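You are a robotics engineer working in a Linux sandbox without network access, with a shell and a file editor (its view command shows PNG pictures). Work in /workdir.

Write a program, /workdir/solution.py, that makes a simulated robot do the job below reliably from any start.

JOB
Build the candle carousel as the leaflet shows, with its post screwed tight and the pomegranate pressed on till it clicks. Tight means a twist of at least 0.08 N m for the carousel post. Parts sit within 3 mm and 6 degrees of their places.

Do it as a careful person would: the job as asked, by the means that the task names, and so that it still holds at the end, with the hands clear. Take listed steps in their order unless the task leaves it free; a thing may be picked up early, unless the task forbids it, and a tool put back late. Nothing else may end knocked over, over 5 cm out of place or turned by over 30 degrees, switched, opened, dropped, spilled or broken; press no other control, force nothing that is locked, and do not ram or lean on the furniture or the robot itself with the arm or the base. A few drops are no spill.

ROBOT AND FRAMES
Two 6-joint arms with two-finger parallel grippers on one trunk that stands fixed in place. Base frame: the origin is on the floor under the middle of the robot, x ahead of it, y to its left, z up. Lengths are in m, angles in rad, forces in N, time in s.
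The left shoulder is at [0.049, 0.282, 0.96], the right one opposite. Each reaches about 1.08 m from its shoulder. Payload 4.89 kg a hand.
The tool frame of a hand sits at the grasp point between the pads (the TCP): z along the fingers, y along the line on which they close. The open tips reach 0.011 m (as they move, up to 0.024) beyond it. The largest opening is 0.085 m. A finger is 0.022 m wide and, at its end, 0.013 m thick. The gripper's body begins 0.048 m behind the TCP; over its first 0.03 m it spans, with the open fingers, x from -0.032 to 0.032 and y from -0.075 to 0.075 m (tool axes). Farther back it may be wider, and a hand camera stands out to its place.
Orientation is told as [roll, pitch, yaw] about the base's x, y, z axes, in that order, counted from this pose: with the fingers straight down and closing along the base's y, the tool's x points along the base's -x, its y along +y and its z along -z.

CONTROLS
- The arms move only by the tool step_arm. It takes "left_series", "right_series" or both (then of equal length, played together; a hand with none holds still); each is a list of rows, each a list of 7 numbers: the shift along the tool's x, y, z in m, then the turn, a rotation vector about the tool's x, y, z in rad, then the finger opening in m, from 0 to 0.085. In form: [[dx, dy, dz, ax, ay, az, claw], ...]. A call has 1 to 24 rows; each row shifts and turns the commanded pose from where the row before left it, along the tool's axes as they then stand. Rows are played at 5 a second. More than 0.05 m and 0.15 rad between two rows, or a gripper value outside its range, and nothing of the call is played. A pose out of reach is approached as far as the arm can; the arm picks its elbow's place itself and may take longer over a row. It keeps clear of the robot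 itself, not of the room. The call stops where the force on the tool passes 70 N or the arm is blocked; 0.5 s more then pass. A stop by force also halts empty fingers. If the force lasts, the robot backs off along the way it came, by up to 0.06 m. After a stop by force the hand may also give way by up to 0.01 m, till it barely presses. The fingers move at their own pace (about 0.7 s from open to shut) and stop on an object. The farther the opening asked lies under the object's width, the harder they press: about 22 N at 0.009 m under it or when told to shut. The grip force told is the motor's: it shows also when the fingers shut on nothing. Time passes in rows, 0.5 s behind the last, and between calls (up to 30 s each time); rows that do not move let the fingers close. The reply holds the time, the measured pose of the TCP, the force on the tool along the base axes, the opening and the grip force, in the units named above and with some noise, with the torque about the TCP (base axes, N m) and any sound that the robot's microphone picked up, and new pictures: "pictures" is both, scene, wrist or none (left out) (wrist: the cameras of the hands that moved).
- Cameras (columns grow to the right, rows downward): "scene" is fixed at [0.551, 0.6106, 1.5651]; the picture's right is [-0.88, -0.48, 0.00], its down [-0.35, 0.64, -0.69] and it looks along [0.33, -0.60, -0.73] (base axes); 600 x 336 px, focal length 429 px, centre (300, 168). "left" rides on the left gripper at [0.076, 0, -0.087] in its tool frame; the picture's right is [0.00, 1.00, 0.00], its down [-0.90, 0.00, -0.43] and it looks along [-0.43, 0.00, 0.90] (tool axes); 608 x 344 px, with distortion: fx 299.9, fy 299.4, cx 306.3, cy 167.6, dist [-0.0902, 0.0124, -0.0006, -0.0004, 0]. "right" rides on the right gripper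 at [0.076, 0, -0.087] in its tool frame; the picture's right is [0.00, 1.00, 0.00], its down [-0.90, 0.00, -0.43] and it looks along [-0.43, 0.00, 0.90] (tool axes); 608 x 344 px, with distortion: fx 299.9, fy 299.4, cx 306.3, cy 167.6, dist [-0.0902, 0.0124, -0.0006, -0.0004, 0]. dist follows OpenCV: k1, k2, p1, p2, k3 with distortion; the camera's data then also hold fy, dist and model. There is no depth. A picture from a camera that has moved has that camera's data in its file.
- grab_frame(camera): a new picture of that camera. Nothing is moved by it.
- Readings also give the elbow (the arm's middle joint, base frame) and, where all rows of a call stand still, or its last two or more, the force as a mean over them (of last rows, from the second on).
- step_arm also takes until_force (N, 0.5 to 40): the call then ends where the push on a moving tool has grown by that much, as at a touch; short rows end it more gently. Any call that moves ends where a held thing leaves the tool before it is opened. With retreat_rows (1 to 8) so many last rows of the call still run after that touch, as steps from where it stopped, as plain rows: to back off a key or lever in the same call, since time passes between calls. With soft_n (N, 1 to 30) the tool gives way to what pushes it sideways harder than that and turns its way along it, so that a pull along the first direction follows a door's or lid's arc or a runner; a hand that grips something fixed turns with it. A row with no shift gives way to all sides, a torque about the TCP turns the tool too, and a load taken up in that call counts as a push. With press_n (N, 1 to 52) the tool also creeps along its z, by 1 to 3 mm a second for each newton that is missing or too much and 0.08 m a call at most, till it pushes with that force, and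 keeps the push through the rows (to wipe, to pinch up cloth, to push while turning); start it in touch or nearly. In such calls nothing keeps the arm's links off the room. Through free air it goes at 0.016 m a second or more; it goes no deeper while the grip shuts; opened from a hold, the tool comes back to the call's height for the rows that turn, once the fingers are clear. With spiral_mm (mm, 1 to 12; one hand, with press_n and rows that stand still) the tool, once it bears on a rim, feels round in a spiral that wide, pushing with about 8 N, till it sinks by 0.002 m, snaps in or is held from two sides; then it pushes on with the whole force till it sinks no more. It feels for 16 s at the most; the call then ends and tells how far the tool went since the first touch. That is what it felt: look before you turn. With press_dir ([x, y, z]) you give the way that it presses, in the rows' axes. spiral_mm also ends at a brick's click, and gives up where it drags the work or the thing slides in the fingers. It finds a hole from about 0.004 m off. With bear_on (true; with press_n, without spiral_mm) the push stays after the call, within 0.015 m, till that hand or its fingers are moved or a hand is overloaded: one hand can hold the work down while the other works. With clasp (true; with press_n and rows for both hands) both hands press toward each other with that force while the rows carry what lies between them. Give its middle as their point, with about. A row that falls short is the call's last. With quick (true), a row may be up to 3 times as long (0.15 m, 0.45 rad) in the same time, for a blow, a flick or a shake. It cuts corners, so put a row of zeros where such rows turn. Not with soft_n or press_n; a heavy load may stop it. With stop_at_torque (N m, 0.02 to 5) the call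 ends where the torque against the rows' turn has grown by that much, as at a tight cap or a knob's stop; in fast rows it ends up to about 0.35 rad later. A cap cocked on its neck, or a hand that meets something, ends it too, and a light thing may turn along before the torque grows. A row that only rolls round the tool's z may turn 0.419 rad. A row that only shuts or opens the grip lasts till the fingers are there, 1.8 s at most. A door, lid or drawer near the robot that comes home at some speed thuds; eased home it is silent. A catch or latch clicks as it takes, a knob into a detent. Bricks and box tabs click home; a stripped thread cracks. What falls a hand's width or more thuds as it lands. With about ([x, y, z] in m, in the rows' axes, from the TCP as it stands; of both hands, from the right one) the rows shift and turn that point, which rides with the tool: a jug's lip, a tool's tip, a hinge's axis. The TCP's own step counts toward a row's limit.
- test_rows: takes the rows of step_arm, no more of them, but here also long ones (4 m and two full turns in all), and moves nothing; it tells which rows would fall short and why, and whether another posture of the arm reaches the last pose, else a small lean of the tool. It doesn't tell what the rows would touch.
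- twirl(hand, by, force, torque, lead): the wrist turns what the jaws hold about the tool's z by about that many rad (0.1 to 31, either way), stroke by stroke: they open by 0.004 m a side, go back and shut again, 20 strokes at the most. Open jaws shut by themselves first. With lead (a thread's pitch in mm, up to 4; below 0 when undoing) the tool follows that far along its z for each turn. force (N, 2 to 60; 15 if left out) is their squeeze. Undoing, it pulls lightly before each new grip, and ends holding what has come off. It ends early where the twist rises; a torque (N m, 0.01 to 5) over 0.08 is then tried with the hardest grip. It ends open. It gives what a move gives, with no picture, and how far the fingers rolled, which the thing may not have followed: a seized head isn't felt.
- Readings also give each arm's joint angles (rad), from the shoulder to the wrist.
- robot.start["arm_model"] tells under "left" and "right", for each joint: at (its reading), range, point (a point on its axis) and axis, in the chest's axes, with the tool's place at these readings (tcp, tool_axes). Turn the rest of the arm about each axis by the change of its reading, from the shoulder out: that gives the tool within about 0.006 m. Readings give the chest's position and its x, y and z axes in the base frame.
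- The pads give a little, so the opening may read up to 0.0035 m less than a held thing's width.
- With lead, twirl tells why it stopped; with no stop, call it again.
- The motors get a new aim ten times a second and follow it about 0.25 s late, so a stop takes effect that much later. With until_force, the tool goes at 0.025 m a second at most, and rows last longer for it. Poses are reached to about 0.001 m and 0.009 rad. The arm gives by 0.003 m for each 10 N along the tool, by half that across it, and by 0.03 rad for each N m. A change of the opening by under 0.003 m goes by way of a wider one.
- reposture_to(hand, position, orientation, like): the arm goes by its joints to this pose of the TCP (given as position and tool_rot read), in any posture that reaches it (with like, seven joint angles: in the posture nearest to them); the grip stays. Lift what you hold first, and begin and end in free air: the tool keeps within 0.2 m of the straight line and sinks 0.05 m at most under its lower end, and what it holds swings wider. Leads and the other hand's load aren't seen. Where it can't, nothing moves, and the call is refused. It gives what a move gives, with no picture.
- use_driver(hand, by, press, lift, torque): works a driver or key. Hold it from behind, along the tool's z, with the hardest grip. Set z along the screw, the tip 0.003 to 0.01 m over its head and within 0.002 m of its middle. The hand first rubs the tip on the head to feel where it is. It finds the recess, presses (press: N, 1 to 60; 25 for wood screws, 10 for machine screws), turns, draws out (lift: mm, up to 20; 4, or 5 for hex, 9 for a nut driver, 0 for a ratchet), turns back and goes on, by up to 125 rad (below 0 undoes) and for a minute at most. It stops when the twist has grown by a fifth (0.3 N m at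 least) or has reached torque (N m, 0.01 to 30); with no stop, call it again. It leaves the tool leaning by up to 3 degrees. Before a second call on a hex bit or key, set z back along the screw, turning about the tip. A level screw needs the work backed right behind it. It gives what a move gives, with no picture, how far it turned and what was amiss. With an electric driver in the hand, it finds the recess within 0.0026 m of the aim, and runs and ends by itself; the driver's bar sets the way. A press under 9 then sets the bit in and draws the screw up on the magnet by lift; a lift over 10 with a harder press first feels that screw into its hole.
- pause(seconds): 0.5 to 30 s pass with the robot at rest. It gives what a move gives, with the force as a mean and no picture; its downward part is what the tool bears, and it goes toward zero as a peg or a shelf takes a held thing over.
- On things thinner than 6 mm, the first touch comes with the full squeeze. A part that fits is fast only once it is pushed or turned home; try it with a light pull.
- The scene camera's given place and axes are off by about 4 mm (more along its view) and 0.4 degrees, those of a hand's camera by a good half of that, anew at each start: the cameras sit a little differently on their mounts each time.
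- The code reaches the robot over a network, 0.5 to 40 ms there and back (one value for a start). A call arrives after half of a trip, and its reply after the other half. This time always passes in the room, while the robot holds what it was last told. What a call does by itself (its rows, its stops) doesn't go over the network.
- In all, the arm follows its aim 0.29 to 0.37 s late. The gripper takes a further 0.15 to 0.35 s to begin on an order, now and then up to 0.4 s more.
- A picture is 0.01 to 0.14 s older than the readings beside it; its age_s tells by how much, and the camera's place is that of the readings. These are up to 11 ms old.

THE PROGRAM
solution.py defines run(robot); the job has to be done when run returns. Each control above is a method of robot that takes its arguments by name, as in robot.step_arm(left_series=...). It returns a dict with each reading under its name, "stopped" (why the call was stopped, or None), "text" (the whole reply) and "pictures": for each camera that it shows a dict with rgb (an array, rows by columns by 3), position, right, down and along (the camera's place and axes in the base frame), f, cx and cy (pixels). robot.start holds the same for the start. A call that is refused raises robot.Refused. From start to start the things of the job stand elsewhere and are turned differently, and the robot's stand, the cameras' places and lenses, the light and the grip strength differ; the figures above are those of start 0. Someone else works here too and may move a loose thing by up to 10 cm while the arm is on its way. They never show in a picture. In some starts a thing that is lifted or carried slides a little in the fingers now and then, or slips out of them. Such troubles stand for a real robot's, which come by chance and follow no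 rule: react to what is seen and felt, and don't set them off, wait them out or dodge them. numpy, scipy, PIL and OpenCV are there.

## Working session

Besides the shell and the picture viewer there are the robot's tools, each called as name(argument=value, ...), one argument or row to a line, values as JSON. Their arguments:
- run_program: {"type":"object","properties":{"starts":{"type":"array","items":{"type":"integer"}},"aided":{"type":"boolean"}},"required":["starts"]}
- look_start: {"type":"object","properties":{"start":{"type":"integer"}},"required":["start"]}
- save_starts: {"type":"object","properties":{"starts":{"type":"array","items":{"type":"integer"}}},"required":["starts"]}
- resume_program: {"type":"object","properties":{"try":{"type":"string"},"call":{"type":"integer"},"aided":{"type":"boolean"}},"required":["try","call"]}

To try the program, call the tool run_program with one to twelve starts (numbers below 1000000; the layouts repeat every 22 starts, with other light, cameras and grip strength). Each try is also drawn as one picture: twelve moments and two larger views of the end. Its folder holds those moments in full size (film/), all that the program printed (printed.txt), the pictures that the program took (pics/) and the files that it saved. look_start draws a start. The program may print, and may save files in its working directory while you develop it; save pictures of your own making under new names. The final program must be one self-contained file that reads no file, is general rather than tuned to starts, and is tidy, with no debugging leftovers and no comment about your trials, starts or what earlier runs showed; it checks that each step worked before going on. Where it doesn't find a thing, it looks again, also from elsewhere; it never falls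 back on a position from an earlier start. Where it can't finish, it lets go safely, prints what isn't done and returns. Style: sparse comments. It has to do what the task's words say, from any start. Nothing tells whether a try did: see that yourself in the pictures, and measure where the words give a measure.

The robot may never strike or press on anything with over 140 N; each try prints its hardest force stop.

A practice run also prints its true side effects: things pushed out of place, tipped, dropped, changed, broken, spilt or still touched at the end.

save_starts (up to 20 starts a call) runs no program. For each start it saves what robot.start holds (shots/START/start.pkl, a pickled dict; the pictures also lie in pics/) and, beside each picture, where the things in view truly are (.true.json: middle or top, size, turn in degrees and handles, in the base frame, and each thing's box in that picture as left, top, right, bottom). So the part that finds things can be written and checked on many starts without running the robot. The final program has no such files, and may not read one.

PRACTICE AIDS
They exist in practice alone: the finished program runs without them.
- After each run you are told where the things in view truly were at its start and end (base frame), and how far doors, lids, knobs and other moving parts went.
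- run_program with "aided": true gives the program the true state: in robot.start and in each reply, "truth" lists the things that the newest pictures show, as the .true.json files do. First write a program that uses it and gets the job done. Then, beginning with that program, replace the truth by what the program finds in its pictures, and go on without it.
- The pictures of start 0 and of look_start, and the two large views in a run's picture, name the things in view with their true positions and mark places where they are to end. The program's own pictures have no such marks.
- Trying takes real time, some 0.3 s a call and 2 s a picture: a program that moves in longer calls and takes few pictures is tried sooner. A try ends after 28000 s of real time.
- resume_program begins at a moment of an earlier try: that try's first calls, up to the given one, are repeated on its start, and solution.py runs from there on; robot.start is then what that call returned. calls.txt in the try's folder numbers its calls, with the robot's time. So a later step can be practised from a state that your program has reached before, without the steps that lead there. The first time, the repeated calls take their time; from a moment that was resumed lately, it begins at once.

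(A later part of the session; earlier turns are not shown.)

View /workdir/v.png

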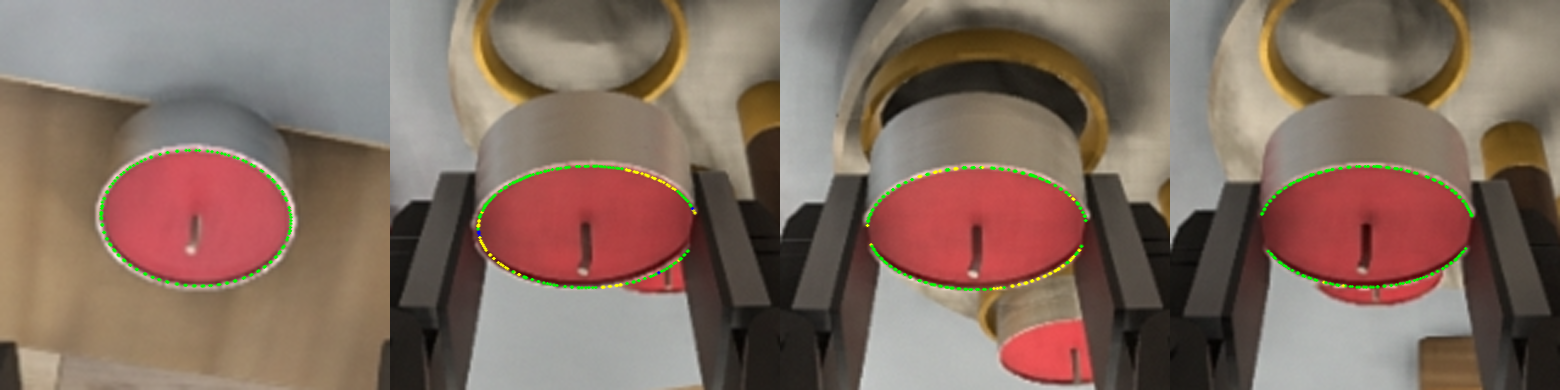

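```bash
cd /workdir; wc -l src/*; cat make.sh; cat src/i_job.py
```

```text
  104 src/a_base.py
  132 src/b_shape.py
   62 src/c_parts.py
  165 src/d_kinds.py
  197 src/e_vision.py
  339 src/f_find.py
  188 src/g_arm.py
  170 src/h_plan.py
  396 src/i_job.py
 1753 total
#!/bin/bash
# make.sh [final] | make.sh dev [state.pkl] [extra.py]
cd /workdir
cat src/[a-y]_*.py > solution.py
if [ "$1" != final ]; then cat ex/harness.py >> solution.py
 if [ -n "$2" ] && [ "$2" != - ]; then echo "RESUME='$2'" >> solution.py; fi
 if [ -n "$3" ]; then cat $3 >> solution.py; fi
fi
python -m py_compile solution.py


# ---------------------------------------------------------------- the job

SURVEY = ((-0.07, 0.3), (0.15, 0.31), (0.15, 0.1), (-0.07, 0.1))
HOPS = ((0, 0), (0, 1), (0, -1), (1, 0), (-1, 0), (0, 2), (0, -2), (1, 1), (-1, -1), (1, -1), (-1, 1), (2, 0), (-2, 0))
TIGHT = 0.12
TRIES = 5
PATIENCE = 30
MOST_STEPS = 200


class NoWay(Trouble):
    """No free way leads there; nothing has moved."""


class Job:
    def __init__(self, robot):
        readings = dict(robot.start)
        self.world = World()
        self.arms = [Arm(robot, hand, readings, self.world) for hand in HANDS]

    # ---- getting about

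    def other(self, arm):
        return self.arms[arm is self.arms[0]]

    def space(self, arm, *without, now=False):
        other = self.other(arm)
        return Space(self.world, arm, other, other.T if now else other.rest, without)

    def way(self, arm, goals):
        space = self.space(arm, now=True)
        for margin, goal in itertools.product((0.018, 0.008, 0.003), goals):
            rows = space.route(goal, arm.claw, arm.load, margin)
            if rows:
                return rows
        raise NoWay(f"no free way for the {arm.hand} hand")

    def park(self, arm):
        if arm.busy:
            arm.go(self.way(arm, [arm.rest]))
            arm.busy = False

    def travel(self, arm, goals):
        """Goes to the first goal that can be reached and gives the picture from there."""
        self.park(self.other(arm))
        return arm.look(self.way(arm, goals))

    def inspect(self, point, distance, used=(), arms=()):
        """A picture of a point from a place not used yet, or None."""
        arms = arms or [arm for arm in self.arms if arm.held] or self.arms
        for arm in sorted(arms, key=lambda arm: np.linalg.norm(arm.base - point) - 0.1 * arm.busy):
            sights = list(itertools.islice(self.space(arm).viewpoints(point, distance, used), 5))
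            if sights:
                with contextlib.suppress(NoWay):
                    return self.travel(arm, sights)
        return None

    # ---- finding the parts

    def survey(self):
        world, views = self.world, [arm.view() for arm in self.arms]
        for arm, view in zip(self.arms, views):
            arm.calibrate([view])
        while not world.find_board(views):
            if len(views) > 4:
                raise Trouble("the mat wasn't found")
            views += [arm.look(arm.line(raised(arm.aim, 0.04) @ turn(0.15 * Y))) for arm in self.arms]
        world.find_leaflet(views)
        close = []
        for arm, first in zip(self.arms[::-1], views[1::-1]):
            own = [self.inspect(apply(world.board, (x, y * arm.side, 0)), 0.36, arms=[arm]) for x, y in SURVEY]
            own = [view for view in own if view]
            arm.calibrate([first, *own])
            close += own
        world.find_board(close or views)
        world.find_leaflet(views + close)
        world.search_all(views + close)
        self.look_around([spot for view in close for spot in world.oddities(view)])

    def look_around(self, hints):
        """Looks for the missing parts: at the hints and at odd patches, each from two sides, then all over the desk."""
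        world, views, aims = self.world, [], []
        spots = apply(world.board, grid((0.1, -0.08, 0), (0.2, 0.45), 0.17).reshape(-1, 3))
        spots += RNG.normal(0, (0.02, 0.02, 0), spots.shape)
        spots = sorted(spots, key=lambda spot: min((np.linalg.norm(spot - hint) for hint in hints), default=0))
        while spots and world.lacking() and len(aims) < 40:
            hints = [hint for hint in hints if sum(np.linalg.norm(hint - aim) < 0.04 for aim in aims) < 2]
            aims.append(hints[0] if hints else spots.pop(0))
            view = self.inspect(aims[-1], max(0.24 if hints else 0.32, 0.19 + world.unknown_height), views)
            if view:
                views.append(view)
                world.search_all(views[-2:], blanks=len(views) > 1)
                hints = world.oddities(view) + hints
        world.last_seen = None

    def find_foot(self):
        """Looks for the foot anew; what is built on it has gone along with it."""
        world, foot = self.world, self.world.all(FOOTS)[0]
        view = self.inspect(foot.centre, 0.4)
        if view and world.track(foot, [view]):
            return
        world.forget(foot)
        try:
            self.look_around([world.last_seen])
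        finally:
            for found in world.all(FOOTS):
                world.things.remove(found)
                world.move(foot, min(found.T @ SPINS[::45], key=lambda T: gap(T, foot.T)[1]))
            world.things.append(foot)

    # ---- taking a part

    def options(self, thing, direct):
        """Ways to take a part, for its seat or else to lay it down better, as (cost, arm, grips, number, tool pose)."""
        kind, found = thing.kind, []
        for arm, grips in itertools.product(self.arms, [kind.grips] if direct else [kind.grips, *kind.spares]):
            cost, tools = self.space(arm, thing).rate_picks(thing, grips)
            which = np.flatnonzero(cost < np.inf)
            if not direct:
                lean = np.arccos(np.clip(-kind.rests[:, 2] @ grips.after[:, :3, 2].T, -1, 1)).min(0)
                cost += 5 * np.maximum(lean - STEEPEST, 0)
            elif len(which):
                cost[which] += self.space(arm, thing, self.world.base(kind)).rate_seats(kind, grips.after[which])[0].min(1)
            found += [(cost[k] + thing.tried[arm.hand, grips, k] - 0.2 * arm.busy, arm, grips, k, tools[k])
                      for k in which if cost[k] < np.inf]
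        return sorted(found, key=itemgetter(0))

    def fetch(self, kind):
        """Takes a loose part, by choice the nearest to the foot; one that can't go straight to a seat is shifted."""
        foot = self.world.all(FOOTS)[0]
        loose = sorted((t for t in self.world.all(kind) if not t.base), key=lambda t: np.linalg.norm(t.centre - foot.centre))
        plans = sorted(itertools.product(loose, (True, False)), key=lambda plan: plan[0].tries if plan[1] else 2.5)
        for thing, direct in plans:
            for _, arm, grips, k, tool in self.options(thing, direct)[:8]:
                try:
                    if self.take(arm, thing, grips, k, tool):
                        thing.tries = 0 if direct else TRIES
                    return
                except NoWay:
                    thing.tried[arm.hand, grips, k] += 3
        raise Trouble(f"no grip suits a {kind.name}")

    def take(self, arm, thing, grips, k, tool):
        """Takes a part, unless the picture from above it shows that the plan needs making anew."""
        arm.claw, arm.grips, name = grips.opening, grips, thing.kind.name
        if not self.world.update(self.travel(arm, [backed(tool, HOVER)]), thing):
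            return False
        thing.tried[arm.hand, grips, k] += 1
        thing.tries += 1
        tool = min(spun(thing.kind, thing.T[None], 360)[0] @ grips.before[k], key=lambda T: gap(T, tool)[1])
        touched = arm.touches(arm.line(backed(tool, 0.03), 0.005), 4) or arm.settle(tool, 0.0008, -tool[:3, 2])
        if touched and gap(arm.T, tool)[0] > 0.002:
            arm.withdraw()
            raise Trouble(f"the fingers met something on their way to a {name}")
        arm.set_claw(grips.width - 0.01)
        width = arm.width
        if arm.empty() or width > grips.width + 0.005:
            arm.set_claw(grips.opening)
            arm.withdraw()
            raise Trouble(f"the fingers closed to {width / MM:.1f} mm on a {name}")
        error = inv(arm.T) @ tool
        error = pose(error[:3, 3] * (1, 0, 1), rot(rotvec(error[:3, :3]) * Y))
        arm.held, thing.held = thing, error @ inv(grips.after[k]) @ grips.before[k] @ inv(tool) @ thing.T
        if arm.feel(way_out(thing), 12):
            arm.let_go(0.006)
            raise Trouble(f"a {name} is stuck")
        arm.go(self.space(arm).lift())
        return True

    def lay_down(self, arm):
        thing, tool = arm.held, self.space(arm).resting_place()
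        if tool is None:
            raise Trouble(f"there is no room to lay the {thing.kind.name} down")
        self.travel(arm, [raised(tool, 0.04)])
        arm.feel(-0.047 * Z, 2, 0.003)
        thing.tries, thing.tried = 0, collections.Counter()
        self.world.refit(thing, [arm.let_go(DROP_MARGIN)])

    # ---- putting it in its place

    def sight_load(self, arm, view, felt=False):
        """Measures how the part sits in the fingers, in whose plane it may slide and swing; `felt`: its height is known."""
        thing, across = arm.held, arm.T[:3, 1]
        kind, axes = thing.kind, np.c_[np.cross(across, Z), across, Z]
        sway, sink = 0.03 if kind is FINIALS else 0.002, 0.0003 if felt else 0.004
        loose = spread((0.004, 0.0004, sink), (sway, 0.15, sway), axes)

        def attempt(start, doubt, favour, reach=np.inf):
            T, share, count = fit(thing.shape, start, [view], (), doubt, (10, 6, 4, 2.5, 2, 2))
            return favour * share * count * np.exp(-(gap(T, start)[0] / reach) ** 2), T, share

        tried = [attempt(thing.T, loose, 1), attempt(climb(kind, thing.T[None], [view], loose), loose, 0.9)]
        if kind is not VANES:
            tried += [attempt(thing.T, spread((0.0005, 0.0004, sink), 1e-5, axes), 1.2),
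                      attempt(thing.T, spread((0.002, 0.0004, 1e-5), 1e-5, axes), 1.5, np.inf if felt else 0.0025)]
        _, T, share = max(tried, key=itemgetter(0))
        if share < 0.5 * kind.par:
            raise Trouble(f"the {kind.name} isn't seen where the fingers should hold it")
        thing.T, thing.held = T, inv(arm.T) @ T
        view.block((thing.shape, T))

    def look_past(self, arm, tool, aside):
        """Pictures from both sides of a tool pose, where hand and load don't hide what lies under it."""
        views, heights = [], np.array([0.03, 0.045, 0.06, 0.09])
        for T in sorted(tool @ pose([aside * Y, -aside * Y]), key=lambda T: gap(T, arm.aim)[0]):
            goals = np.vstack([raised(P, heights) for P in blend(tool, T, (1, 0.6))])
            goals = goals[self.space(arm).clearance(goals, arm.claw, arm.load) > 0.01]
            views.append(self.travel(arm, [*goals[:3], raised(tool, 0.03)]))
            self.sight_load(arm, views[-1])
        return views

    def deliver(self, arm):
        thing, world = arm.held, self.world
        kind, joint, base = thing.kind, thing.kind.joint, world.base(thing.kind)
        thing.tries += 1
        cost, tools = self.space(arm, base).rate_seats(kind, inv(thing.held)[None])
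        if cost.min() == np.inf:
            thing.tries = TRIES
            raise Trouble(f"the {kind.name} can't be put in as it is held")
        number, tool = world.free_seats(kind)[cost.argmin()], tools[0, cost.argmin()]
        if not world.track(base, self.look_past(arm, raised(tool, joint.depth), 0.04 + 0.01 * thing.tries)):
            if thing.tries > 1:
                self.find_foot()
            raise Trouble(f"the {base.kind.name} isn't seen where it was")
        seat = base.T @ joint.seats[number]
        home = thing.tool_for(seat, tool)
        if np.greater(gap(home, tool), (0.008, 0.15)).any():
            return
        self.sight_load(arm, self.travel(arm, raised(home, joint.depth + np.array([0.03, 0.05]))))
        if not self.insert(arm, seat):
            thing.tries += 1
            arm.go(arm.line(raised(arm.aim, 0.03)))
            raise Trouble(f"the {kind.name} didn't go in")
        thing.base, thing.seat, thing.fast, thing.tries = base, number, kind is not POSTS, 0
        self.verify(thing, arm.let_go(0.006))

    def insert(self, arm, seat):
        """Lowers the held part into its seat; where it lands on the rim, it is lifted, seen anew and tried a little aside."""
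        thing, kind, joint, axis = arm.held, arm.held.kind, arm.held.kind.joint, seat[:3, 2]
        end, hops, arm.heard = PEG * (kind is VANES), list(HOPS), ""

        def height():
            return apply(thing.T, end)[2] - apply(seat, end)[2]

        for _ in HOPS:
            before, home = thing.held, thing.tool_for(seat, arm.aim)
            above = pose(seat[:3, :3] @ np.r_[hops.pop(0) * joint.play, joint.depth + 0.002]) @ home
            if not arm.settle(above, 0.00035, axis, apply(thing.held, end)):
                arm.feel(-0.0055 * axis, 2, 0.001)
            if height() < joint.depth - 0.0012:
                arm.feel(-(height() + 0.002 + 0.0003 * joint.push) * axis, joint.push, 0.0015)
            if "snap" in arm.heard if kind is FINIALS else height() < 0.0024 + THREAD * (kind is POSTS):
                return True
            # The rim tells what the camera hardly can: how low the part hangs.
            excess = height() - joint.depth
            if excess > 0.008:
                break
            if excess > 0.001:
                thing.held = inv(arm.T) @ raised(thing.T, -excess)
            view = arm.look(arm.line(raised(arm.aim, 0.005 + max(-excess, 0)), 0.004))
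            self.sight_load(arm, view, felt=excess > 0.001)
            if offset(kind, before, thing.held) > 0.0015:
                hops = list(HOPS)
        return False

    def verify(self, thing, view):
        """Checks that a part sits in its seat, from other places too if in doubt; if not, it counts as loose."""
        world, views = self.world, [view]
        world.move(thing, thing.seated())
        while not world.sits(thing, views[-1]):
            view = self.inspect(thing.centre, 0.2, views) if len(views) < 3 else None
            if not view:
                if max(world.exposed(thing, view) for view in views) > 0.4:
                    self.unseat(thing, views[-1])
                    raise Trouble(f"a {thing.kind.name} doesn't sit in its place")
                return
            views.append(view)

    def unseat(self, thing, view):
        for rider in [other for other in self.world.things if other.base is thing]:
            self.unseat(rider, view)
        thing.base = thing.seat = None
        self.world.refit(thing, [view])

    def screw(self, post):
        world, foot = self.world, post.base
        arm = min(self.arms, key=lambda arm: (not arm.busy, np.linalg.norm(arm.base - foot.centre)))
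        tools = pose(foot.T[:3, 3] + (0.124 + THREAD) * Z, rot(circle(24)[:, None] * Z) @ DOWN)
        tool = tools[np.abs(arm.joints(tools)[0][:, 5]).argmin()]
        arm.claw = POSTS.grips.opening
        view = self.travel(arm, [backed(tool, HOVER)])
        if not world.track(foot, [view]) or np.linalg.norm(foot.T[:2, 3] - tool[:2, 3]) > 0.006:
            self.find_foot()
            raise Trouble("the foot isn't seen where it was")
        post.tries += 1
        if post.tries > 3:
            post.tries = 0
            return self.unseat(post, view)
        tool[:2, 3] = foot.T[:2, 3]
        if arm.touches(arm.line(backed(tool, 0.03), 0.005), 4) or arm.settle(tool, 0.0004):
            arm.withdraw()
            raise Trouble("the fingers met something on their way to the post")
        for _ in range(5):
            stopped = arm.call(arm.robot.twirl, hand=arm.hand, by=12.0, force=15.0, torque=TIGHT, lead=1.0)["stopped"]
            if stopped:
                break
        arm.aim = arm.T
        arm.set_claw(POSTS.grips.opening)
        view = arm.withdraw()
        if "torque asked for" not in (stopped or ""):
            raise Trouble(f"the post isn't tight: {stopped or 'it turns freely'}")
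        world.track(foot, [view])
        post.fast = True
        self.verify(post, view)

    # ---- the whole

    def undone(self):
        return [kind for kind in STEPS if sum(bool(t.base) and t.fast for t in self.world.all(kind)) < kind.count]

    def review(self):
        """Checks all that is built against pictures from two sides."""
        views, foot = [], self.world.all(FOOTS)[0]
        for point in (foot.centre + 0.14 * Z, foot.centre):
            view = self.inspect(point, 0.3, views)
            if view:
                views.append(view)
                for thing in self.world.built():
                    if self.world.exposed(thing, view) > 0.6:
                        self.verify(thing, view)

    def carry(self, arm):
        if arm.held.tries < TRIES and arm.width < arm.grips.width + 0.002:
            self.deliver(arm)
        else:
            self.lay_down(arm)

    def step(self):
        """Does the next thing that is due; tells whether the job is done."""
        world, holding, undone = self.world, [arm for arm in self.arms if arm.held], self.undone()
        if holding:
            self.carry(holding[0])
        elif world.last_seen is not None:
            self.look_around([world.last_seen])
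        elif not undone:
            self.review()
            return True
        elif world.missing(FOOTS) or world.missing(undone[0]) == len(world.free_seats(undone[0])) > 0:
            self.look_around([])
            if world.lacking():
                raise Trouble(f"no {world.lacking()[0].name} was found")
        elif world.free_seats(undone[0]):
            self.fetch(undone[0])
        else:
            self.screw(world.all(POSTS)[0])
        return False

    def build(self):
        self.survey()
        troubles = collections.Counter()
        for _ in range(MOST_STEPS):
            try:
                if self.step():
                    return
            except Trouble as trouble:
                print(trouble)
                troubles[str(trouble)] += 1
                if sum(troubles.values()) > PATIENCE or troubles[str(trouble)] > PATIENCE / 3:
                    return

    def finish(self):
        """Lays down what the hands still hold and takes them out of the way."""
        for arm in sorted(self.arms, key=lambda arm: not arm.held):
            with contextlib.suppress(Trouble):
                if arm.held:
                    self.lay_down(arm)
            with contextlib.suppress(Trouble):
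                if arm.held:
                    arm.feel(-0.4 * Z, 2)
                    arm.let_go(DROP_MARGIN)
            with contextlib.suppress(Trouble):
                if self.world.board is not None:
                    self.park(arm)


def run(robot):
    job = Job(robot)
    try:
        job.build()
    except Trouble as trouble:
        print(trouble)
    job.finish()
    undone = ", ".join(kind.name for kind in job.undone())
    print(f"Not done: {undone}." if undone else "The carousel is built.")
```

```bash
cd /workdir; cat src/a_base.py src/b_shape.py src/c_parts.py src/d_kinds.py
```

```text
"""Builds the candle carousel: post, tealights, hub, vanes, pomegranate."""
import collections
import contextlib
import copy
import functools
import itertools
from operator import itemgetter

import cv2
import numpy as np
from scipy.linalg import block_diag
from scipy.ndimage import map_coordinates
from scipy.sparse.csgraph import dijkstra
from scipy.spatial import ConvexHull, cKDTree
from scipy.spatial.transform import Rotation

MM = 1e-3
X, Y, Z = np.eye(3)
HANDS = ("left", "right")


# ---------------------------------------------------------------- poses

def unit(v):
    v = np.asarray(v, float)
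    return v / np.maximum(np.linalg.norm(v, axis=-1, keepdims=True), 1e-12)


def dot(a, b):
    return (a * b).sum(-1)


def rot(v):
    return Rotation.from_rotvec(v).as_matrix()


def rotvec(R):
    return Rotation.from_matrix(R).as_rotvec()


def pose(p=(0, 0, 0), R=np.eye(3)):
    p, R = np.asarray(p, float), np.asarray(R, float)
    T = np.zeros(np.broadcast_shapes(p.shape[:-1], R.shape[:-2]) + (4, 4))
    T[..., :3, :3], T[..., :3, 3], T[..., 3, 3] = R, p, 1
    return T


def turn(v):
    return pose(R=rot(v))


def inv(T):
    Rt = np.swapaxes(T[..., :3, :3], -1, -2)
    return pose(-(Rt @ T[..., :3, 3:])[..., 0], Rt)


def apply(T, points):
    """Points (N, 3) or one point carried by one pose or by a stack of poses."""
    points = np.asarray(points, float)
    if points.ndim == 1:
        return T[..., :3, :3] @ points + T[..., :3, 3]
    return points @ np.swapaxes(T[..., :3, :3], -1, -2) + T[..., None, :3, 3]


def align(a, b):
    """The least rotation that takes direction a to direction b."""
    axis = np.cross(a, b)
    angle = np.arctan2(np.linalg.norm(axis), np.dot(a, b))
    if np.linalg.norm(axis) < 1e-9:
        axis = np.cross(a, X if abs(a[0]) < 0.9 else Y)
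    return rot(unit(axis) * angle)


def between(a, b):
    return np.arccos(np.clip(np.sum(unit(a) * unit(b), -1), -1, 1))


def gap(A, B):
    """Distance and angle between two poses."""
    return np.linalg.norm(A[:3, 3] - B[:3, 3]), np.linalg.norm(rotvec(A[:3, :3].T @ B[:3, :3]))


def blend(A, B, t):
    t = np.asarray(t, float)[:, None]
    return pose(A[:3, 3] + t * (B[:3, 3] - A[:3, 3]), A[:3, :3] @ rot(t * rotvec(A[:3, :3].T @ B[:3, :3])))


def circle(count):
    return np.arange(count) * 2 * np.pi / count

def raised(T, height):
    return pose(np.multiply.outer(height, Z)) @ T


def backed(T, distance):
    return T @ pose(np.multiply.outer(distance, -Z))


def nudge(T, centre, step):
    """T shifted by step[:3] and turned by step[3:] about `centre`, all in outer axes."""
    R = rot(step[3:])
    return pose(centre + step[:3] - R @ centre, R) @ T



# ---------------------------------------------------------------- shapes (given in mm)

NONE, RED, GREEN, WHITE, WOOD, BRASS, WALNUT, METAL, MIRROR, DARK, MAT, BLACK, OTHER = range(13)


def prism(outline, low, high, axis=2):
    outline = np.asarray(outline, float)
    return np.vstack([np.insert(outline, axis, level, axis=1) for level in (low, high)]) * MM


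def box(x0, x1, y0, y1, z0, z1):
    return prism([(x0, y0), (x1, y0), (x1, y1), (x0, y1)], z0, z1)


def lathe(*profile, sides=32):
    a = circle(sides)
    grow = 1 + (np.pi / sides) ** 2 / 3
    return np.vstack([np.c_[grow * r * np.cos(a), grow * r * np.sin(a), np.full(sides, z)]
                      for r, z in profile]) * MM


class Shape:
    """Convex solids, each given as (corners, colour) or as (corners, colour, solid it is a hole in)."""

    def __init__(self, solids):
        self.solids = solids
        self.colour = np.array([s[1] for s in solids])
        self.holes = [(k, s[2]) for k, s in enumerate(solids) if len(s) > 2]
        self.corners = np.vstack([s[0] for s in solids])
        planes, ends, sides, self.first = [], [], [], []
        seen = 0
        for solid in solids:
            hull = ConvexHull(solid[0])
            _, keep, face = np.unique(hull.equations.round(6) + 0.0, axis=0, return_index=True, return_inverse=True)
            face = face.ravel() + len(planes)
            self.first.append(len(planes))
            planes += list(hull.equations[keep])
            i, k = np.nonzero(face[:, None] < face[hull.neighbors])
            ends.append(np.c_[hull.simplices[i, (k + 1) % 3], hull.simplices[i, (k + 2) % 3]] + seen)
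            sides.append(np.c_[face[i], face[hull.neighbors[i, k]]])
            seen += len(solid[0])
        self.planes, self.ends, self.sides = np.array(planes), np.vstack(ends), np.vstack(sides)
        normals = self.planes[self.sides, :3]
        self.sharp = between(normals[:, 0], normals[:, 1]) > 0.6
        self.centre = (self.corners.min(0) + self.corners.max(0)) / 2
        self.half = self.corners.max(0) - self.centre
        self.radius = np.linalg.norm(self.corners - self.centre, axis=1).max()

    def distance(self, points):
        """A lower bound of each point's distance from the shape, negative inside."""
        each = np.maximum.reduceat(points @ self.planes[:, :3].T + self.planes[:, 3], self.first, axis=-1)
        for hole, solid in self.holes:
            each[..., solid] = np.maximum(each[..., solid], -each[..., hole])
            each[..., hole] = np.inf
        return each.min(-1)

    def clearance(self, T, points, cap):
        """The least distance of the points from the shape at each of a stack of poses, up to `cap`."""
        least = np.full(len(T), cap)
        centres = apply(T, self.centre)
        reach = self.radius + cap
        points = points[((points > centres.min(0) - reach) & (points < centres.max(0) + reach)).all(1)]
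        local = apply(inv(T).astype(np.float32), points)
        index, which = np.nonzero((np.abs(local - self.centre) < self.half + cap).all(-1))
        local = local[index, which]
        for (corners, colour, *parent), planes in zip(self.solids, np.split(self.planes, self.first[1:])):
            near = ((local > corners.min(0) - cap) & (local < corners.max(0) + cap)).all(1)
            if near.any() and not parent:
                np.minimum.at(least, index[near], (local[near] @ planes[:, :3].T + planes[:, 3]).max(1))
        return least

    def cloud(self, spacing):
        """Points on the shape, about `spacing` apart, corners and edges first."""
        a, b = self.corners[self.ends.T]
        steps = np.ceil(2 * np.linalg.norm(b - a, axis=1) / spacing).astype(int)
        points = [self.corners] + [np.linspace(p, q, n + 1) for p, q, n in zip(a, b, steps)]
        for corners, *_ in self.solids:
            for p, q, r in corners[ConvexHull(corners).simplices]:
                steps = int(max(np.linalg.norm(q - p), np.linalg.norm(r - p)) * 2 / spacing) + 2
                points.append(np.linspace(p, np.linspace(q, r, steps), steps).reshape(-1, 3))
        points = np.vstack(points)
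        points = points[np.unique(np.floor(points / spacing), axis=0, return_index=True)[1]]
        return points[np.abs(self.distance(points)) < 0.3 * MM]

    def samples(self, count):
        """Points, normals and colours on the visible faces, equally many of each colour."""
        rng, found = np.random.default_rng(0), []
        for corners, colour, *parent in self.solids:
            if parent and colour != DARK:
                continue
            hull = ConvexHull(corners)
            a, b, c = corners[hull.simplices].transpose(1, 0, 2)
            area = np.linalg.norm(np.cross(b - a, c - a), axis=1)
            face = rng.choice(len(area), int(area.sum() / MM ** 2 / 4), p=area / area.sum())
            points = np.einsum("nk,nkj->nj", rng.dirichlet((1, 1, 1), len(face)), corners[hull.simplices[face]])
            normals = hull.equations[face, :3]
            depth = self.distance(points - 0.003 * MM * normals)
            seen = depth > 0.005 * MM if parent else np.abs(depth + 0.003 * MM) < 0.002 * MM
            found.append(np.c_[points, normals, np.full(len(face), colour)][seen])
        found = rng.permutation(np.vstack(found))
        found = np.vstack([found[found[:, 6] == colour][:count] for colour in set(self.colour)])
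        return found[:, :3], found[:, 3:6], found[:, 6].astype(int)

    def cast(self, origin, rays):
        """Distance and colour of what each ray meets first."""
        slope = (rays @ self.planes[:, :3].T).astype(np.float32)
        slope[np.abs(slope) < 1e-9] = 1e-9
        t = -(self.planes[:, :3] @ origin + self.planes[:, 3]).astype(np.float32) / slope
        enter = np.maximum.reduceat(np.where(slope < 0, t, -np.inf), self.first, axis=1)
        leave = np.minimum.reduceat(np.where(slope > 0, t, np.inf), self.first, axis=1)
        colour = np.tile(self.colour, (len(rays), 1))
        for hole, solid in self.holes:
            inside = (enter[:, hole] <= enter[:, solid]) & (enter[:, solid] < leave[:, hole])
            enter[inside, solid] = leave[inside, hole]
            colour[inside, solid] = self.colour[hole]
            enter[:, hole] = np.inf
        enter[(enter >= leave) | (enter < 0)] = np.inf
        nearest, every = enter.argmin(1), np.arange(len(rays))
        distance = enter[every, nearest]
        return distance, np.where(np.isfinite(distance), colour[every, nearest], NONE)

    def outline(self, origin, spacing):
        """Points along the creases and the silhouette, as corner pairs and fractions."""
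        front = (self.planes[:, :3] @ origin + self.planes[:, 3] > 0)[self.sides]
        ends = self.ends[(front[:, 0] != front[:, 1]) | (front[:, 0] & self.sharp)]
        length = np.linalg.norm(self.corners[ends[:, 0]] - self.corners[ends[:, 1]], axis=1)
        total = np.cumsum(length)
        marks = np.arange(spacing / 2, total[-1], spacing)
        edge = np.searchsorted(total, marks)
        return ends[edge], (1 - (total[edge] - marks) / length[edge])[:, None]

# ---------------------------------------------------------------- the robot's hand and the parts

PIXEL = np.array([-0.5, -0.5])
OPEN = 0.085
CAMERA = pose((0.076, 0, -0.087), rot(-0.445 * Y) @ rot(np.pi / 2 * Z))
PAD_BIAS = pose((0, -0.16 * MM, -0.29 * MM), rot(-0.0012 * X))


def fingertip(width):
    """How far the tips reach beyond the TCP."""
    return np.sqrt(0.0572 ** 2 - (width / 2 - 0.0054) ** 2) - 0.0325


@functools.lru_cache(None)
def gripper(millimetres, corner=0.1):
    h, tip = millimetres / 2, fingertip(millimetres * MM) / MM
    pad = [(-11, tip - 37.5), (11, tip - 37.5)] + [
        (s * (11 - corner + corner * np.cos(a)), tip - corner + corner * np.sin(a)) for a in circle(12)[:4] for s in (1, -1)]
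    finger = [(h + 6.5, tip - 37.5), (h + 13, tip - 37.5), (h + 13, tip - 11), (h + 10.5, tip - 7.3), (h + 6.5, tip - 7.3)]
    knuckle = [(h + 1, tip - 38), (h + 12, tip - 37), (h + 33, tip - 46), (h + 33, tip - 57), (h + 1, tip - 52)]
    link = [(h + 1, tip - 46), (h + 15, tip - 46), (22, -78), (5, -78)]
    side = [(prism(pad, h, h + 1.4, 1), BLACK), (prism(pad, h + 1.4, h + 6.5, 1), METAL),
            (prism(finger, -7.3, 7.3, 0), BLACK), (prism(knuckle, -14, 14, 0), OTHER), (prism(link, -20, 20, 0), OTHER),
            (box(-15, 15, 58, 76, -98, -33), OTHER), (box(-15, 15, 30, 70, -98, -72), OTHER)]
    return Shape(side + [(corners * (1, -1, 1), colour) for corners, colour in side] + [
        (lathe((32, -62), (43, -80), (43, -200), sides=10), OTHER), (box(-62, -30, -20, 20, -150, -92), OTHER),
        (apply(CAMERA, box(-17, 17, -17, 17, -34, 2)), OTHER), (box(30, 90, -10, 10, -140, -105), OTHER)])


def blade(radius, inset):
    a = np.linspace(-1, 1, 9) * np.radians(17.93)
    outline = [(31.33 + inset, s * (10.18 - inset)) for s in (1, -1)] + list(
        zip(radius * np.cos(a), (radius - 3 * inset) * np.sin(a)))
    return apply(BLADE, prism(outline, inset - 0.87, 0.87 - inset))


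BLADE = pose((0, 0, 4.6 * MM), rot(np.radians(22.2) * X))
TAB = [(12, 0), (33, 0), (49.7, 4.6), (49.7, 15.5), (45.2, 20), (16.5, 20), (12, 15.5)]
PIP = np.array([(-2.8, 0), (0.2, 1.2), (1.6, 1), (2.3, 0), (1.6, -1), (0.2, -1.2)])
PIPS = [(65.9, 0), (63.2, 0.169), (63.2, -0.169), (47.8, 0.109), (47.8, -0.109)]
VANE = Shape([(prism(TAB, -1.25, 1.25, 1), WOOD), (box(12, 23.9, -1.25, 1.25, -12.8, 0.01), WOOD),
              (blade(78.78, 0), RED), (blade(83.55, 0.01), WHITE), (blade(90, 0.02), GREEN)]
             + [(apply(BLADE @ turn(a * Z), prism(PIP + (r, 0), 0.8, 0.9)), DARK) for r, a in PIPS])
HUB = Shape([(lathe((27.75, 0), (27.75, 18)), WOOD), (lathe((2.75, -0.01), (2.75, 18.01), sides=10), DARK, 0)]
            + [(box(11.6, 24.4, -1.9, 1.9, 4, 18.01) @ rot(a * Z).T, DARK, 0) for a in circle(6)])
POST = Shape([(lathe((7.9, 1), (7.9, 124), sides=20), WALNUT), (lathe((8, 0), (8, 14), sides=20), BRASS),
              (lathe((8, 122.3), (8, 125), sides=20), BRASS), (lathe((2.4, 124), (2.4, 153), (0.5, 156.4), sides=10), METAL)])
TEALIGHT = Shape([(lathe((19, 0), (18.4, 16)), MIRROR), (lathe((18.3, 15.9), (18.41, 16.02)), RED)])
BALL = np.linspace(-1.35, 1.35, 10)
FINIAL = Shape([(lathe(*zip(13.9 * np.cos(BALL) ** 0.9, 33.85 + 12.5 * np.sin(BALL)), sides=20), RED),
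                (lathe((6.45, 0), (6.55, 9), (4.6, 23), sides=16), BRASS), (lathe((2.5, 44), (4.35, 52.1), sides=8), RED)])
RINGS = 51 * MM * np.c_[np.cos(circle(4) + np.pi / 4), np.sin(circle(4) + np.pi / 4), np.zeros(4)]
FOOT = Shape([(lathe((77, -14), (77, -2.2), (75, 0), sides=48), WHITE), (lathe((3, -1), (3, 10.4), sides=10), BRASS)]
             + [(lathe((23, -1), (23, 4), sides=24) + c, BRASS) for c in RINGS]
             + [(lathe((19.8, -2), (19.8, 4.01), sides=24) + c, BRASS, 2 + k) for k, c in enumerate(RINGS)]
             + [(lathe((40, -18), (40, -13), sides=6), WHITE)])
FIXTURES = [(box(-119.6, 39.4, s * 180 - 12.8, s * 180 + 12.8, -1, 18.4), WOOD) for s in (1, -1)] + [
    (box(90.8, 128.9, -19.2, 19.2, -1, 25), WOOD)]
RACKS = Shape(FIXTURES)
BOARD = Shape([(box(-155.1, 155.1, -350.2, 350.2, -1.7, -0.7), MAT)] + FIXTURES)
LEAFLET = Shape([(prism([(0, 0), (193, 0), (120, 265)], -210, 210, 1), WHITE)])



# ---------------------------------------------------------------- grips, seats and sorts of parts

OVERHAND = rot(np.pi * X)
SPINS = turn(circle(180)[:, None] * Z)
SIGHTS = np.array([rot(2.4 * k * Z) @ (np.sqrt(1 - z * z), 0, z) for k, z in enumerate(np.linspace(-1, 1, 300))])
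VANE_CLOUD = VANE.cloud(3 * MM)
PEG = np.array([0.018, 0, -0.0128])
DROOP = nudge(np.eye(4), VANE.centre, np.array([0, 0, 0, 0, 0.06, 0]))
THREAD = 0.004


class Grips:
    """Ways to take a part at one width: the tool's pose in the part's frame before and after closing, and a cost."""

    def __init__(self, width, margin, *ways):
        self.width, self.opening = width * MM, (width + 2 * margin) * MM
        self.before, self.after, self.cost = map(np.array, zip(*itertools.chain(*ways)))


def grasp(point, R, width, depth=5, aside=0):
    """The tool's pose with the pads' ends `depth` beyond a point (all in mm)."""
    return pose(np.multiply(point, MM) - R @ (aside * MM, 0, fingertip(width * MM) - depth * MM), R)


def round_grips(width, lowest, pitches, side=np.eye(4)):
    for pitch in np.radians(pitches):
        aside = -5 * np.sign(pitch) * (abs(pitch) > 0.3)
        height = lowest + 5 * np.cos(pitch) + (11 - abs(aside)) * abs(np.sin(pitch))
        T = side @ grasp((0, 0, height), OVERHAND @ rot(pitch * Y), width, aside=aside)
        yield T, T, 0.5 * pitch ** 2


def disc_spares(shape, width, lowest):
    sides = np.eye(4), pose(2 * shape.centre, OVERHAND)
    return [Grips(width, 7, *(round_grips(width, lowest, range(-60, 91, 15), side) for side in sides))]


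def stem_grips(height, width, depth, pitches, best=0.0):
    for pitch in np.radians(pitches):
        T = grasp((0, 0, height), OVERHAND @ rot(pitch * Y), width, depth)
        yield T, T, 0.6 * (pitch - best) ** 2 + 4 / depth


def clear_of_vane(T, opening):
    poses = backed(T, np.array([0, 0.006, 0.012, 0.03]))
    return gripper(round(opening)).clearance(poses, VANE_CLOUD, 0.002).min() > 0.0008


def tab_grips():
    """Grips on a vane's tab that keep clear of the hub; those that come askew right a lying vane as they close."""
    for x, pitch, flip in itertools.product((23, 30), np.radians((-30, -15, 0, 15, 30, 45)), (0, 1)):
        for z in range(8, 18):
            T = grasp((x, 0, z), rot(flip * np.pi * Z) @ OVERHAND @ rot(pitch * Y), 2.5)
            if clear_of_vane(T, 15) and apply(T, gripper(3).corners)[:, 2].min() > 0.003:
                for skew in (0, 0.2, 0.4, 0.6):
                    before = nudge(T, 0.013 * Z, np.array([0, 0, 0, skew, 0, 0]))
                    yield before, T, pitch ** 2 + 1.5 * flip + 0.03 * z + 6 * skew ** 2
                break


def vane_spares(width, frame, line, points):
    """Grips on a vane from all round a closing line."""
    ways = [grasp(apply(frame, np.multiply(point, MM)) / MM, frame[:3, :3] @ align(Y, sign * line) @ rot(pitch * Y), width)
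            for point in points for sign in (1, -1) for pitch in circle(24)]
    return Grips(width, 6, [(T, T, 0) for T in ways if clear_of_vane(T, width + 12)])


class Joint:
    """Where a sort of part sits on its base; how deep it goes in, its play at the mouth and its slack once in (mm)."""

    def __init__(self, base, seats, depth, play, slack, push):
        self.base, self.seats, self.push = base, seats, push
        self.depth, self.play, self.slack = depth * MM, np.multiply(play, MM), slack * MM


class Kind:
    """A sort of part. `rests` are the (roll, pitch) in which it is handy, `falls` others in which it may lie.

    A `patch` (colour, least and most mm2) or a `disc` (radius, thickness) betrays it; `twins` are moves that leave it
    looking much the same; `par` is how well a picture usually bears it out. `spares` are grips to shift it with."""

    def __init__(self, name, shape, count, par, rests=((0, 0),), falls=(), patch=None, disc=None, twins=(),
                 joint=None, grips=None, spares=()):
        self.name, self.shape, self.count, self.par = name, shape, count, par
        self.patch, self.disc, self.twins = patch, disc, twins
        self.joint, self.grips, self.spares = joint, grips, spares
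        self.lies = Rotation.from_euler("xy", [*rests, *falls], degrees=True).as_matrix()
        self.rests = self.lies[:len(rests)]
        self.cloud = shape.cloud(max(3 * MM, shape.radius / 18))
        self.points, normals, self.colours = shape.samples(30)
        facing = []
        for eye in shape.centre + 0.3 * SIGHTS:
            rays = self.points - eye
            seen = shape.cast(eye, unit(rays))[0] > np.linalg.norm(rays, axis=1) - MM
            facing.append(seen * np.abs(dot(unit(rays), normals)))
        self.facing = np.array(facing)


LEAFLETS = Kind("leaflet", LEAFLET, 1, 1)
FOOTS = Kind("foot", FOOT, 1, 0.38, disc=(0.077, 0.018), twins=[SPINS[:45]])
POSTS = Kind("post", POST, 1, 0.48, [(0, 0), (0, 90)], patch=(WALNUT, 500, 3000),
             joint=Joint(FOOTS, pose([(0, 0, 0)]), 10.4, (1, 1), 5, push=8),
             grips=Grips(16, 10, stem_grips(110, 16, 14, range(-30, 31, 15)), stem_grips(110, 16, 5, (-60, -45, 45, 60))),
             spares=[Grips(16, 10, stem_grips(70, 16, 5, range(30, 151, 15), np.pi / 2),
                           stem_grips(70, 16, 5, range(-150, -29, 15), -np.pi / 2))])
TEALIGHTS = Kind("tealight", TEALIGHT, 4, 0.85, falls=[(0, 90), (0, 180)], patch=(RED, 60, 1500), disc=(0.019, 0.016),
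                 joint=Joint(FOOTS, pose(RINGS), 4, (0.9, 0.9), 2.5, push=5),
                 grips=Grips(38, 7, round_grips(38, 6, (-30, -20, -10, 0, 10, 20, 30, 45, 60))),
                 spares=disc_spares(TEALIGHT, 38, 4))
HUBS = Kind("hub", HUB, 1, 0.82, falls=[(0, 90), (0, 180)], disc=(0.028, 0.018),
            twins=[SPINS[:30], pose(2 * HUB.centre, OVERHAND) @ SPINS[:30]],
            joint=Joint(POSTS, pose([0.125 * Z]), 31.4, (2, 2), 3, push=8),
            grips=Grips(55.5, 7, round_grips(55.5, 4, range(-30, 61, 15))), spares=disc_spares(HUB, 55.5, 4))
VANES = Kind("vane", VANE, 6, 0.77, [(-23, 14), (-23, 14), (-22, 5), (0, 4)], [(135, 0), (154, 16), (-81, -15), (-105, -18)],
             patch=(GREEN, 15, 900), twins=[BLADE @ turn([np.pi * X]) @ inv(BLADE)],
             joint=Joint(HUBS, pose(0.018 * Z, rot(circle(6)[:, None] * Z)), 12.8, (1.3, 0.6), 5, push=5),
             grips=Grips(2.5, 6.25, tab_grips()),
             spares=[vane_spares(2.5, np.eye(4), Y, [(18, 0, 13), (30, 0, 15), (43, 0, 15), (18, 0, -7)]),
                     vane_spares(1.7, BLADE, Z, [(66, 12, 0), (66, -12, 0), (78, 0, 0)]),
                     vane_spares(37.7, np.eye(4), X, [(30.85, 0, 13), (30.85, 0, 15)])])
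FINIALS = Kind("pomegranate", FINIAL, 1, 0.58, [(0, 0), (0, 77)], patch=(RED, 150, 900),
               joint=Joint(HUBS, pose([0.021 * Z]), 10.4, (2, 2), 4, push=10),
               grips=Grips(27, 7, stem_grips(33.7, 27, 8, range(-60, 61, 15), -0.3)),
               spares=[Grips(27, 7, stem_grips(33.7, 27, 8, range(-135, 136, 15)))])
STEPS = (POSTS, TEALIGHTS, HUBS, VANES, FINIALS)


def spun(kind, T, count=24):
    """For each of a stack of poses, those that are as good for a part of this kind."""
    return T[:, None] @ turn(circle(1 if kind is VANES else count)[:, None] * Z)


def offset(kind, A, B):
    """How far a part's ends lie apart between two poses; a round part's turn about its axis doesn't count."""
    ends = kind.shape.corners if kind is VANES else kind.shape.corners * Z
    return np.linalg.norm(apply(A, ends) - apply(B, ends), axis=1).max()


class Thing:
    """A part at a pose: loose, `held` (its pose in the tool's frame), or in seat number `seat` of `base`."""

    def __init__(self, kind, T, merit=0.0):
        self.kind, self.shape, self.T, self.merit = kind, kind.shape, T, merit
        self.base = self.seat = self.held = None
        self.fast = False
        self.tries = 0
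        self.tried = collections.Counter()

    @property
    def centre(self):
        return apply(self.T, self.shape.centre)

    def tool_for(self, T, near):
        """Of the tool poses that bring the held part to a pose, the one turned most like `near`."""
        tools = spun(self.kind, T[None], 360)[0] @ inv(self.held)
        return tools[dot(tools[:, :3, :3], near[:3, :3]).sum(1).argmax()]

    def seated(self):
        """Its pose if it sits as it should, turned about its axis as it is now."""
        seat = raised(self.base.T @ self.kind.joint.seats[self.seat], THREAD * (not self.fast))
        if self.kind is VANES:
            return seat @ DROOP
        return pose(seat[:3, 3], align(self.T[:3, 2], seat[:3, 2]) @ self.T[:3, :3])
```

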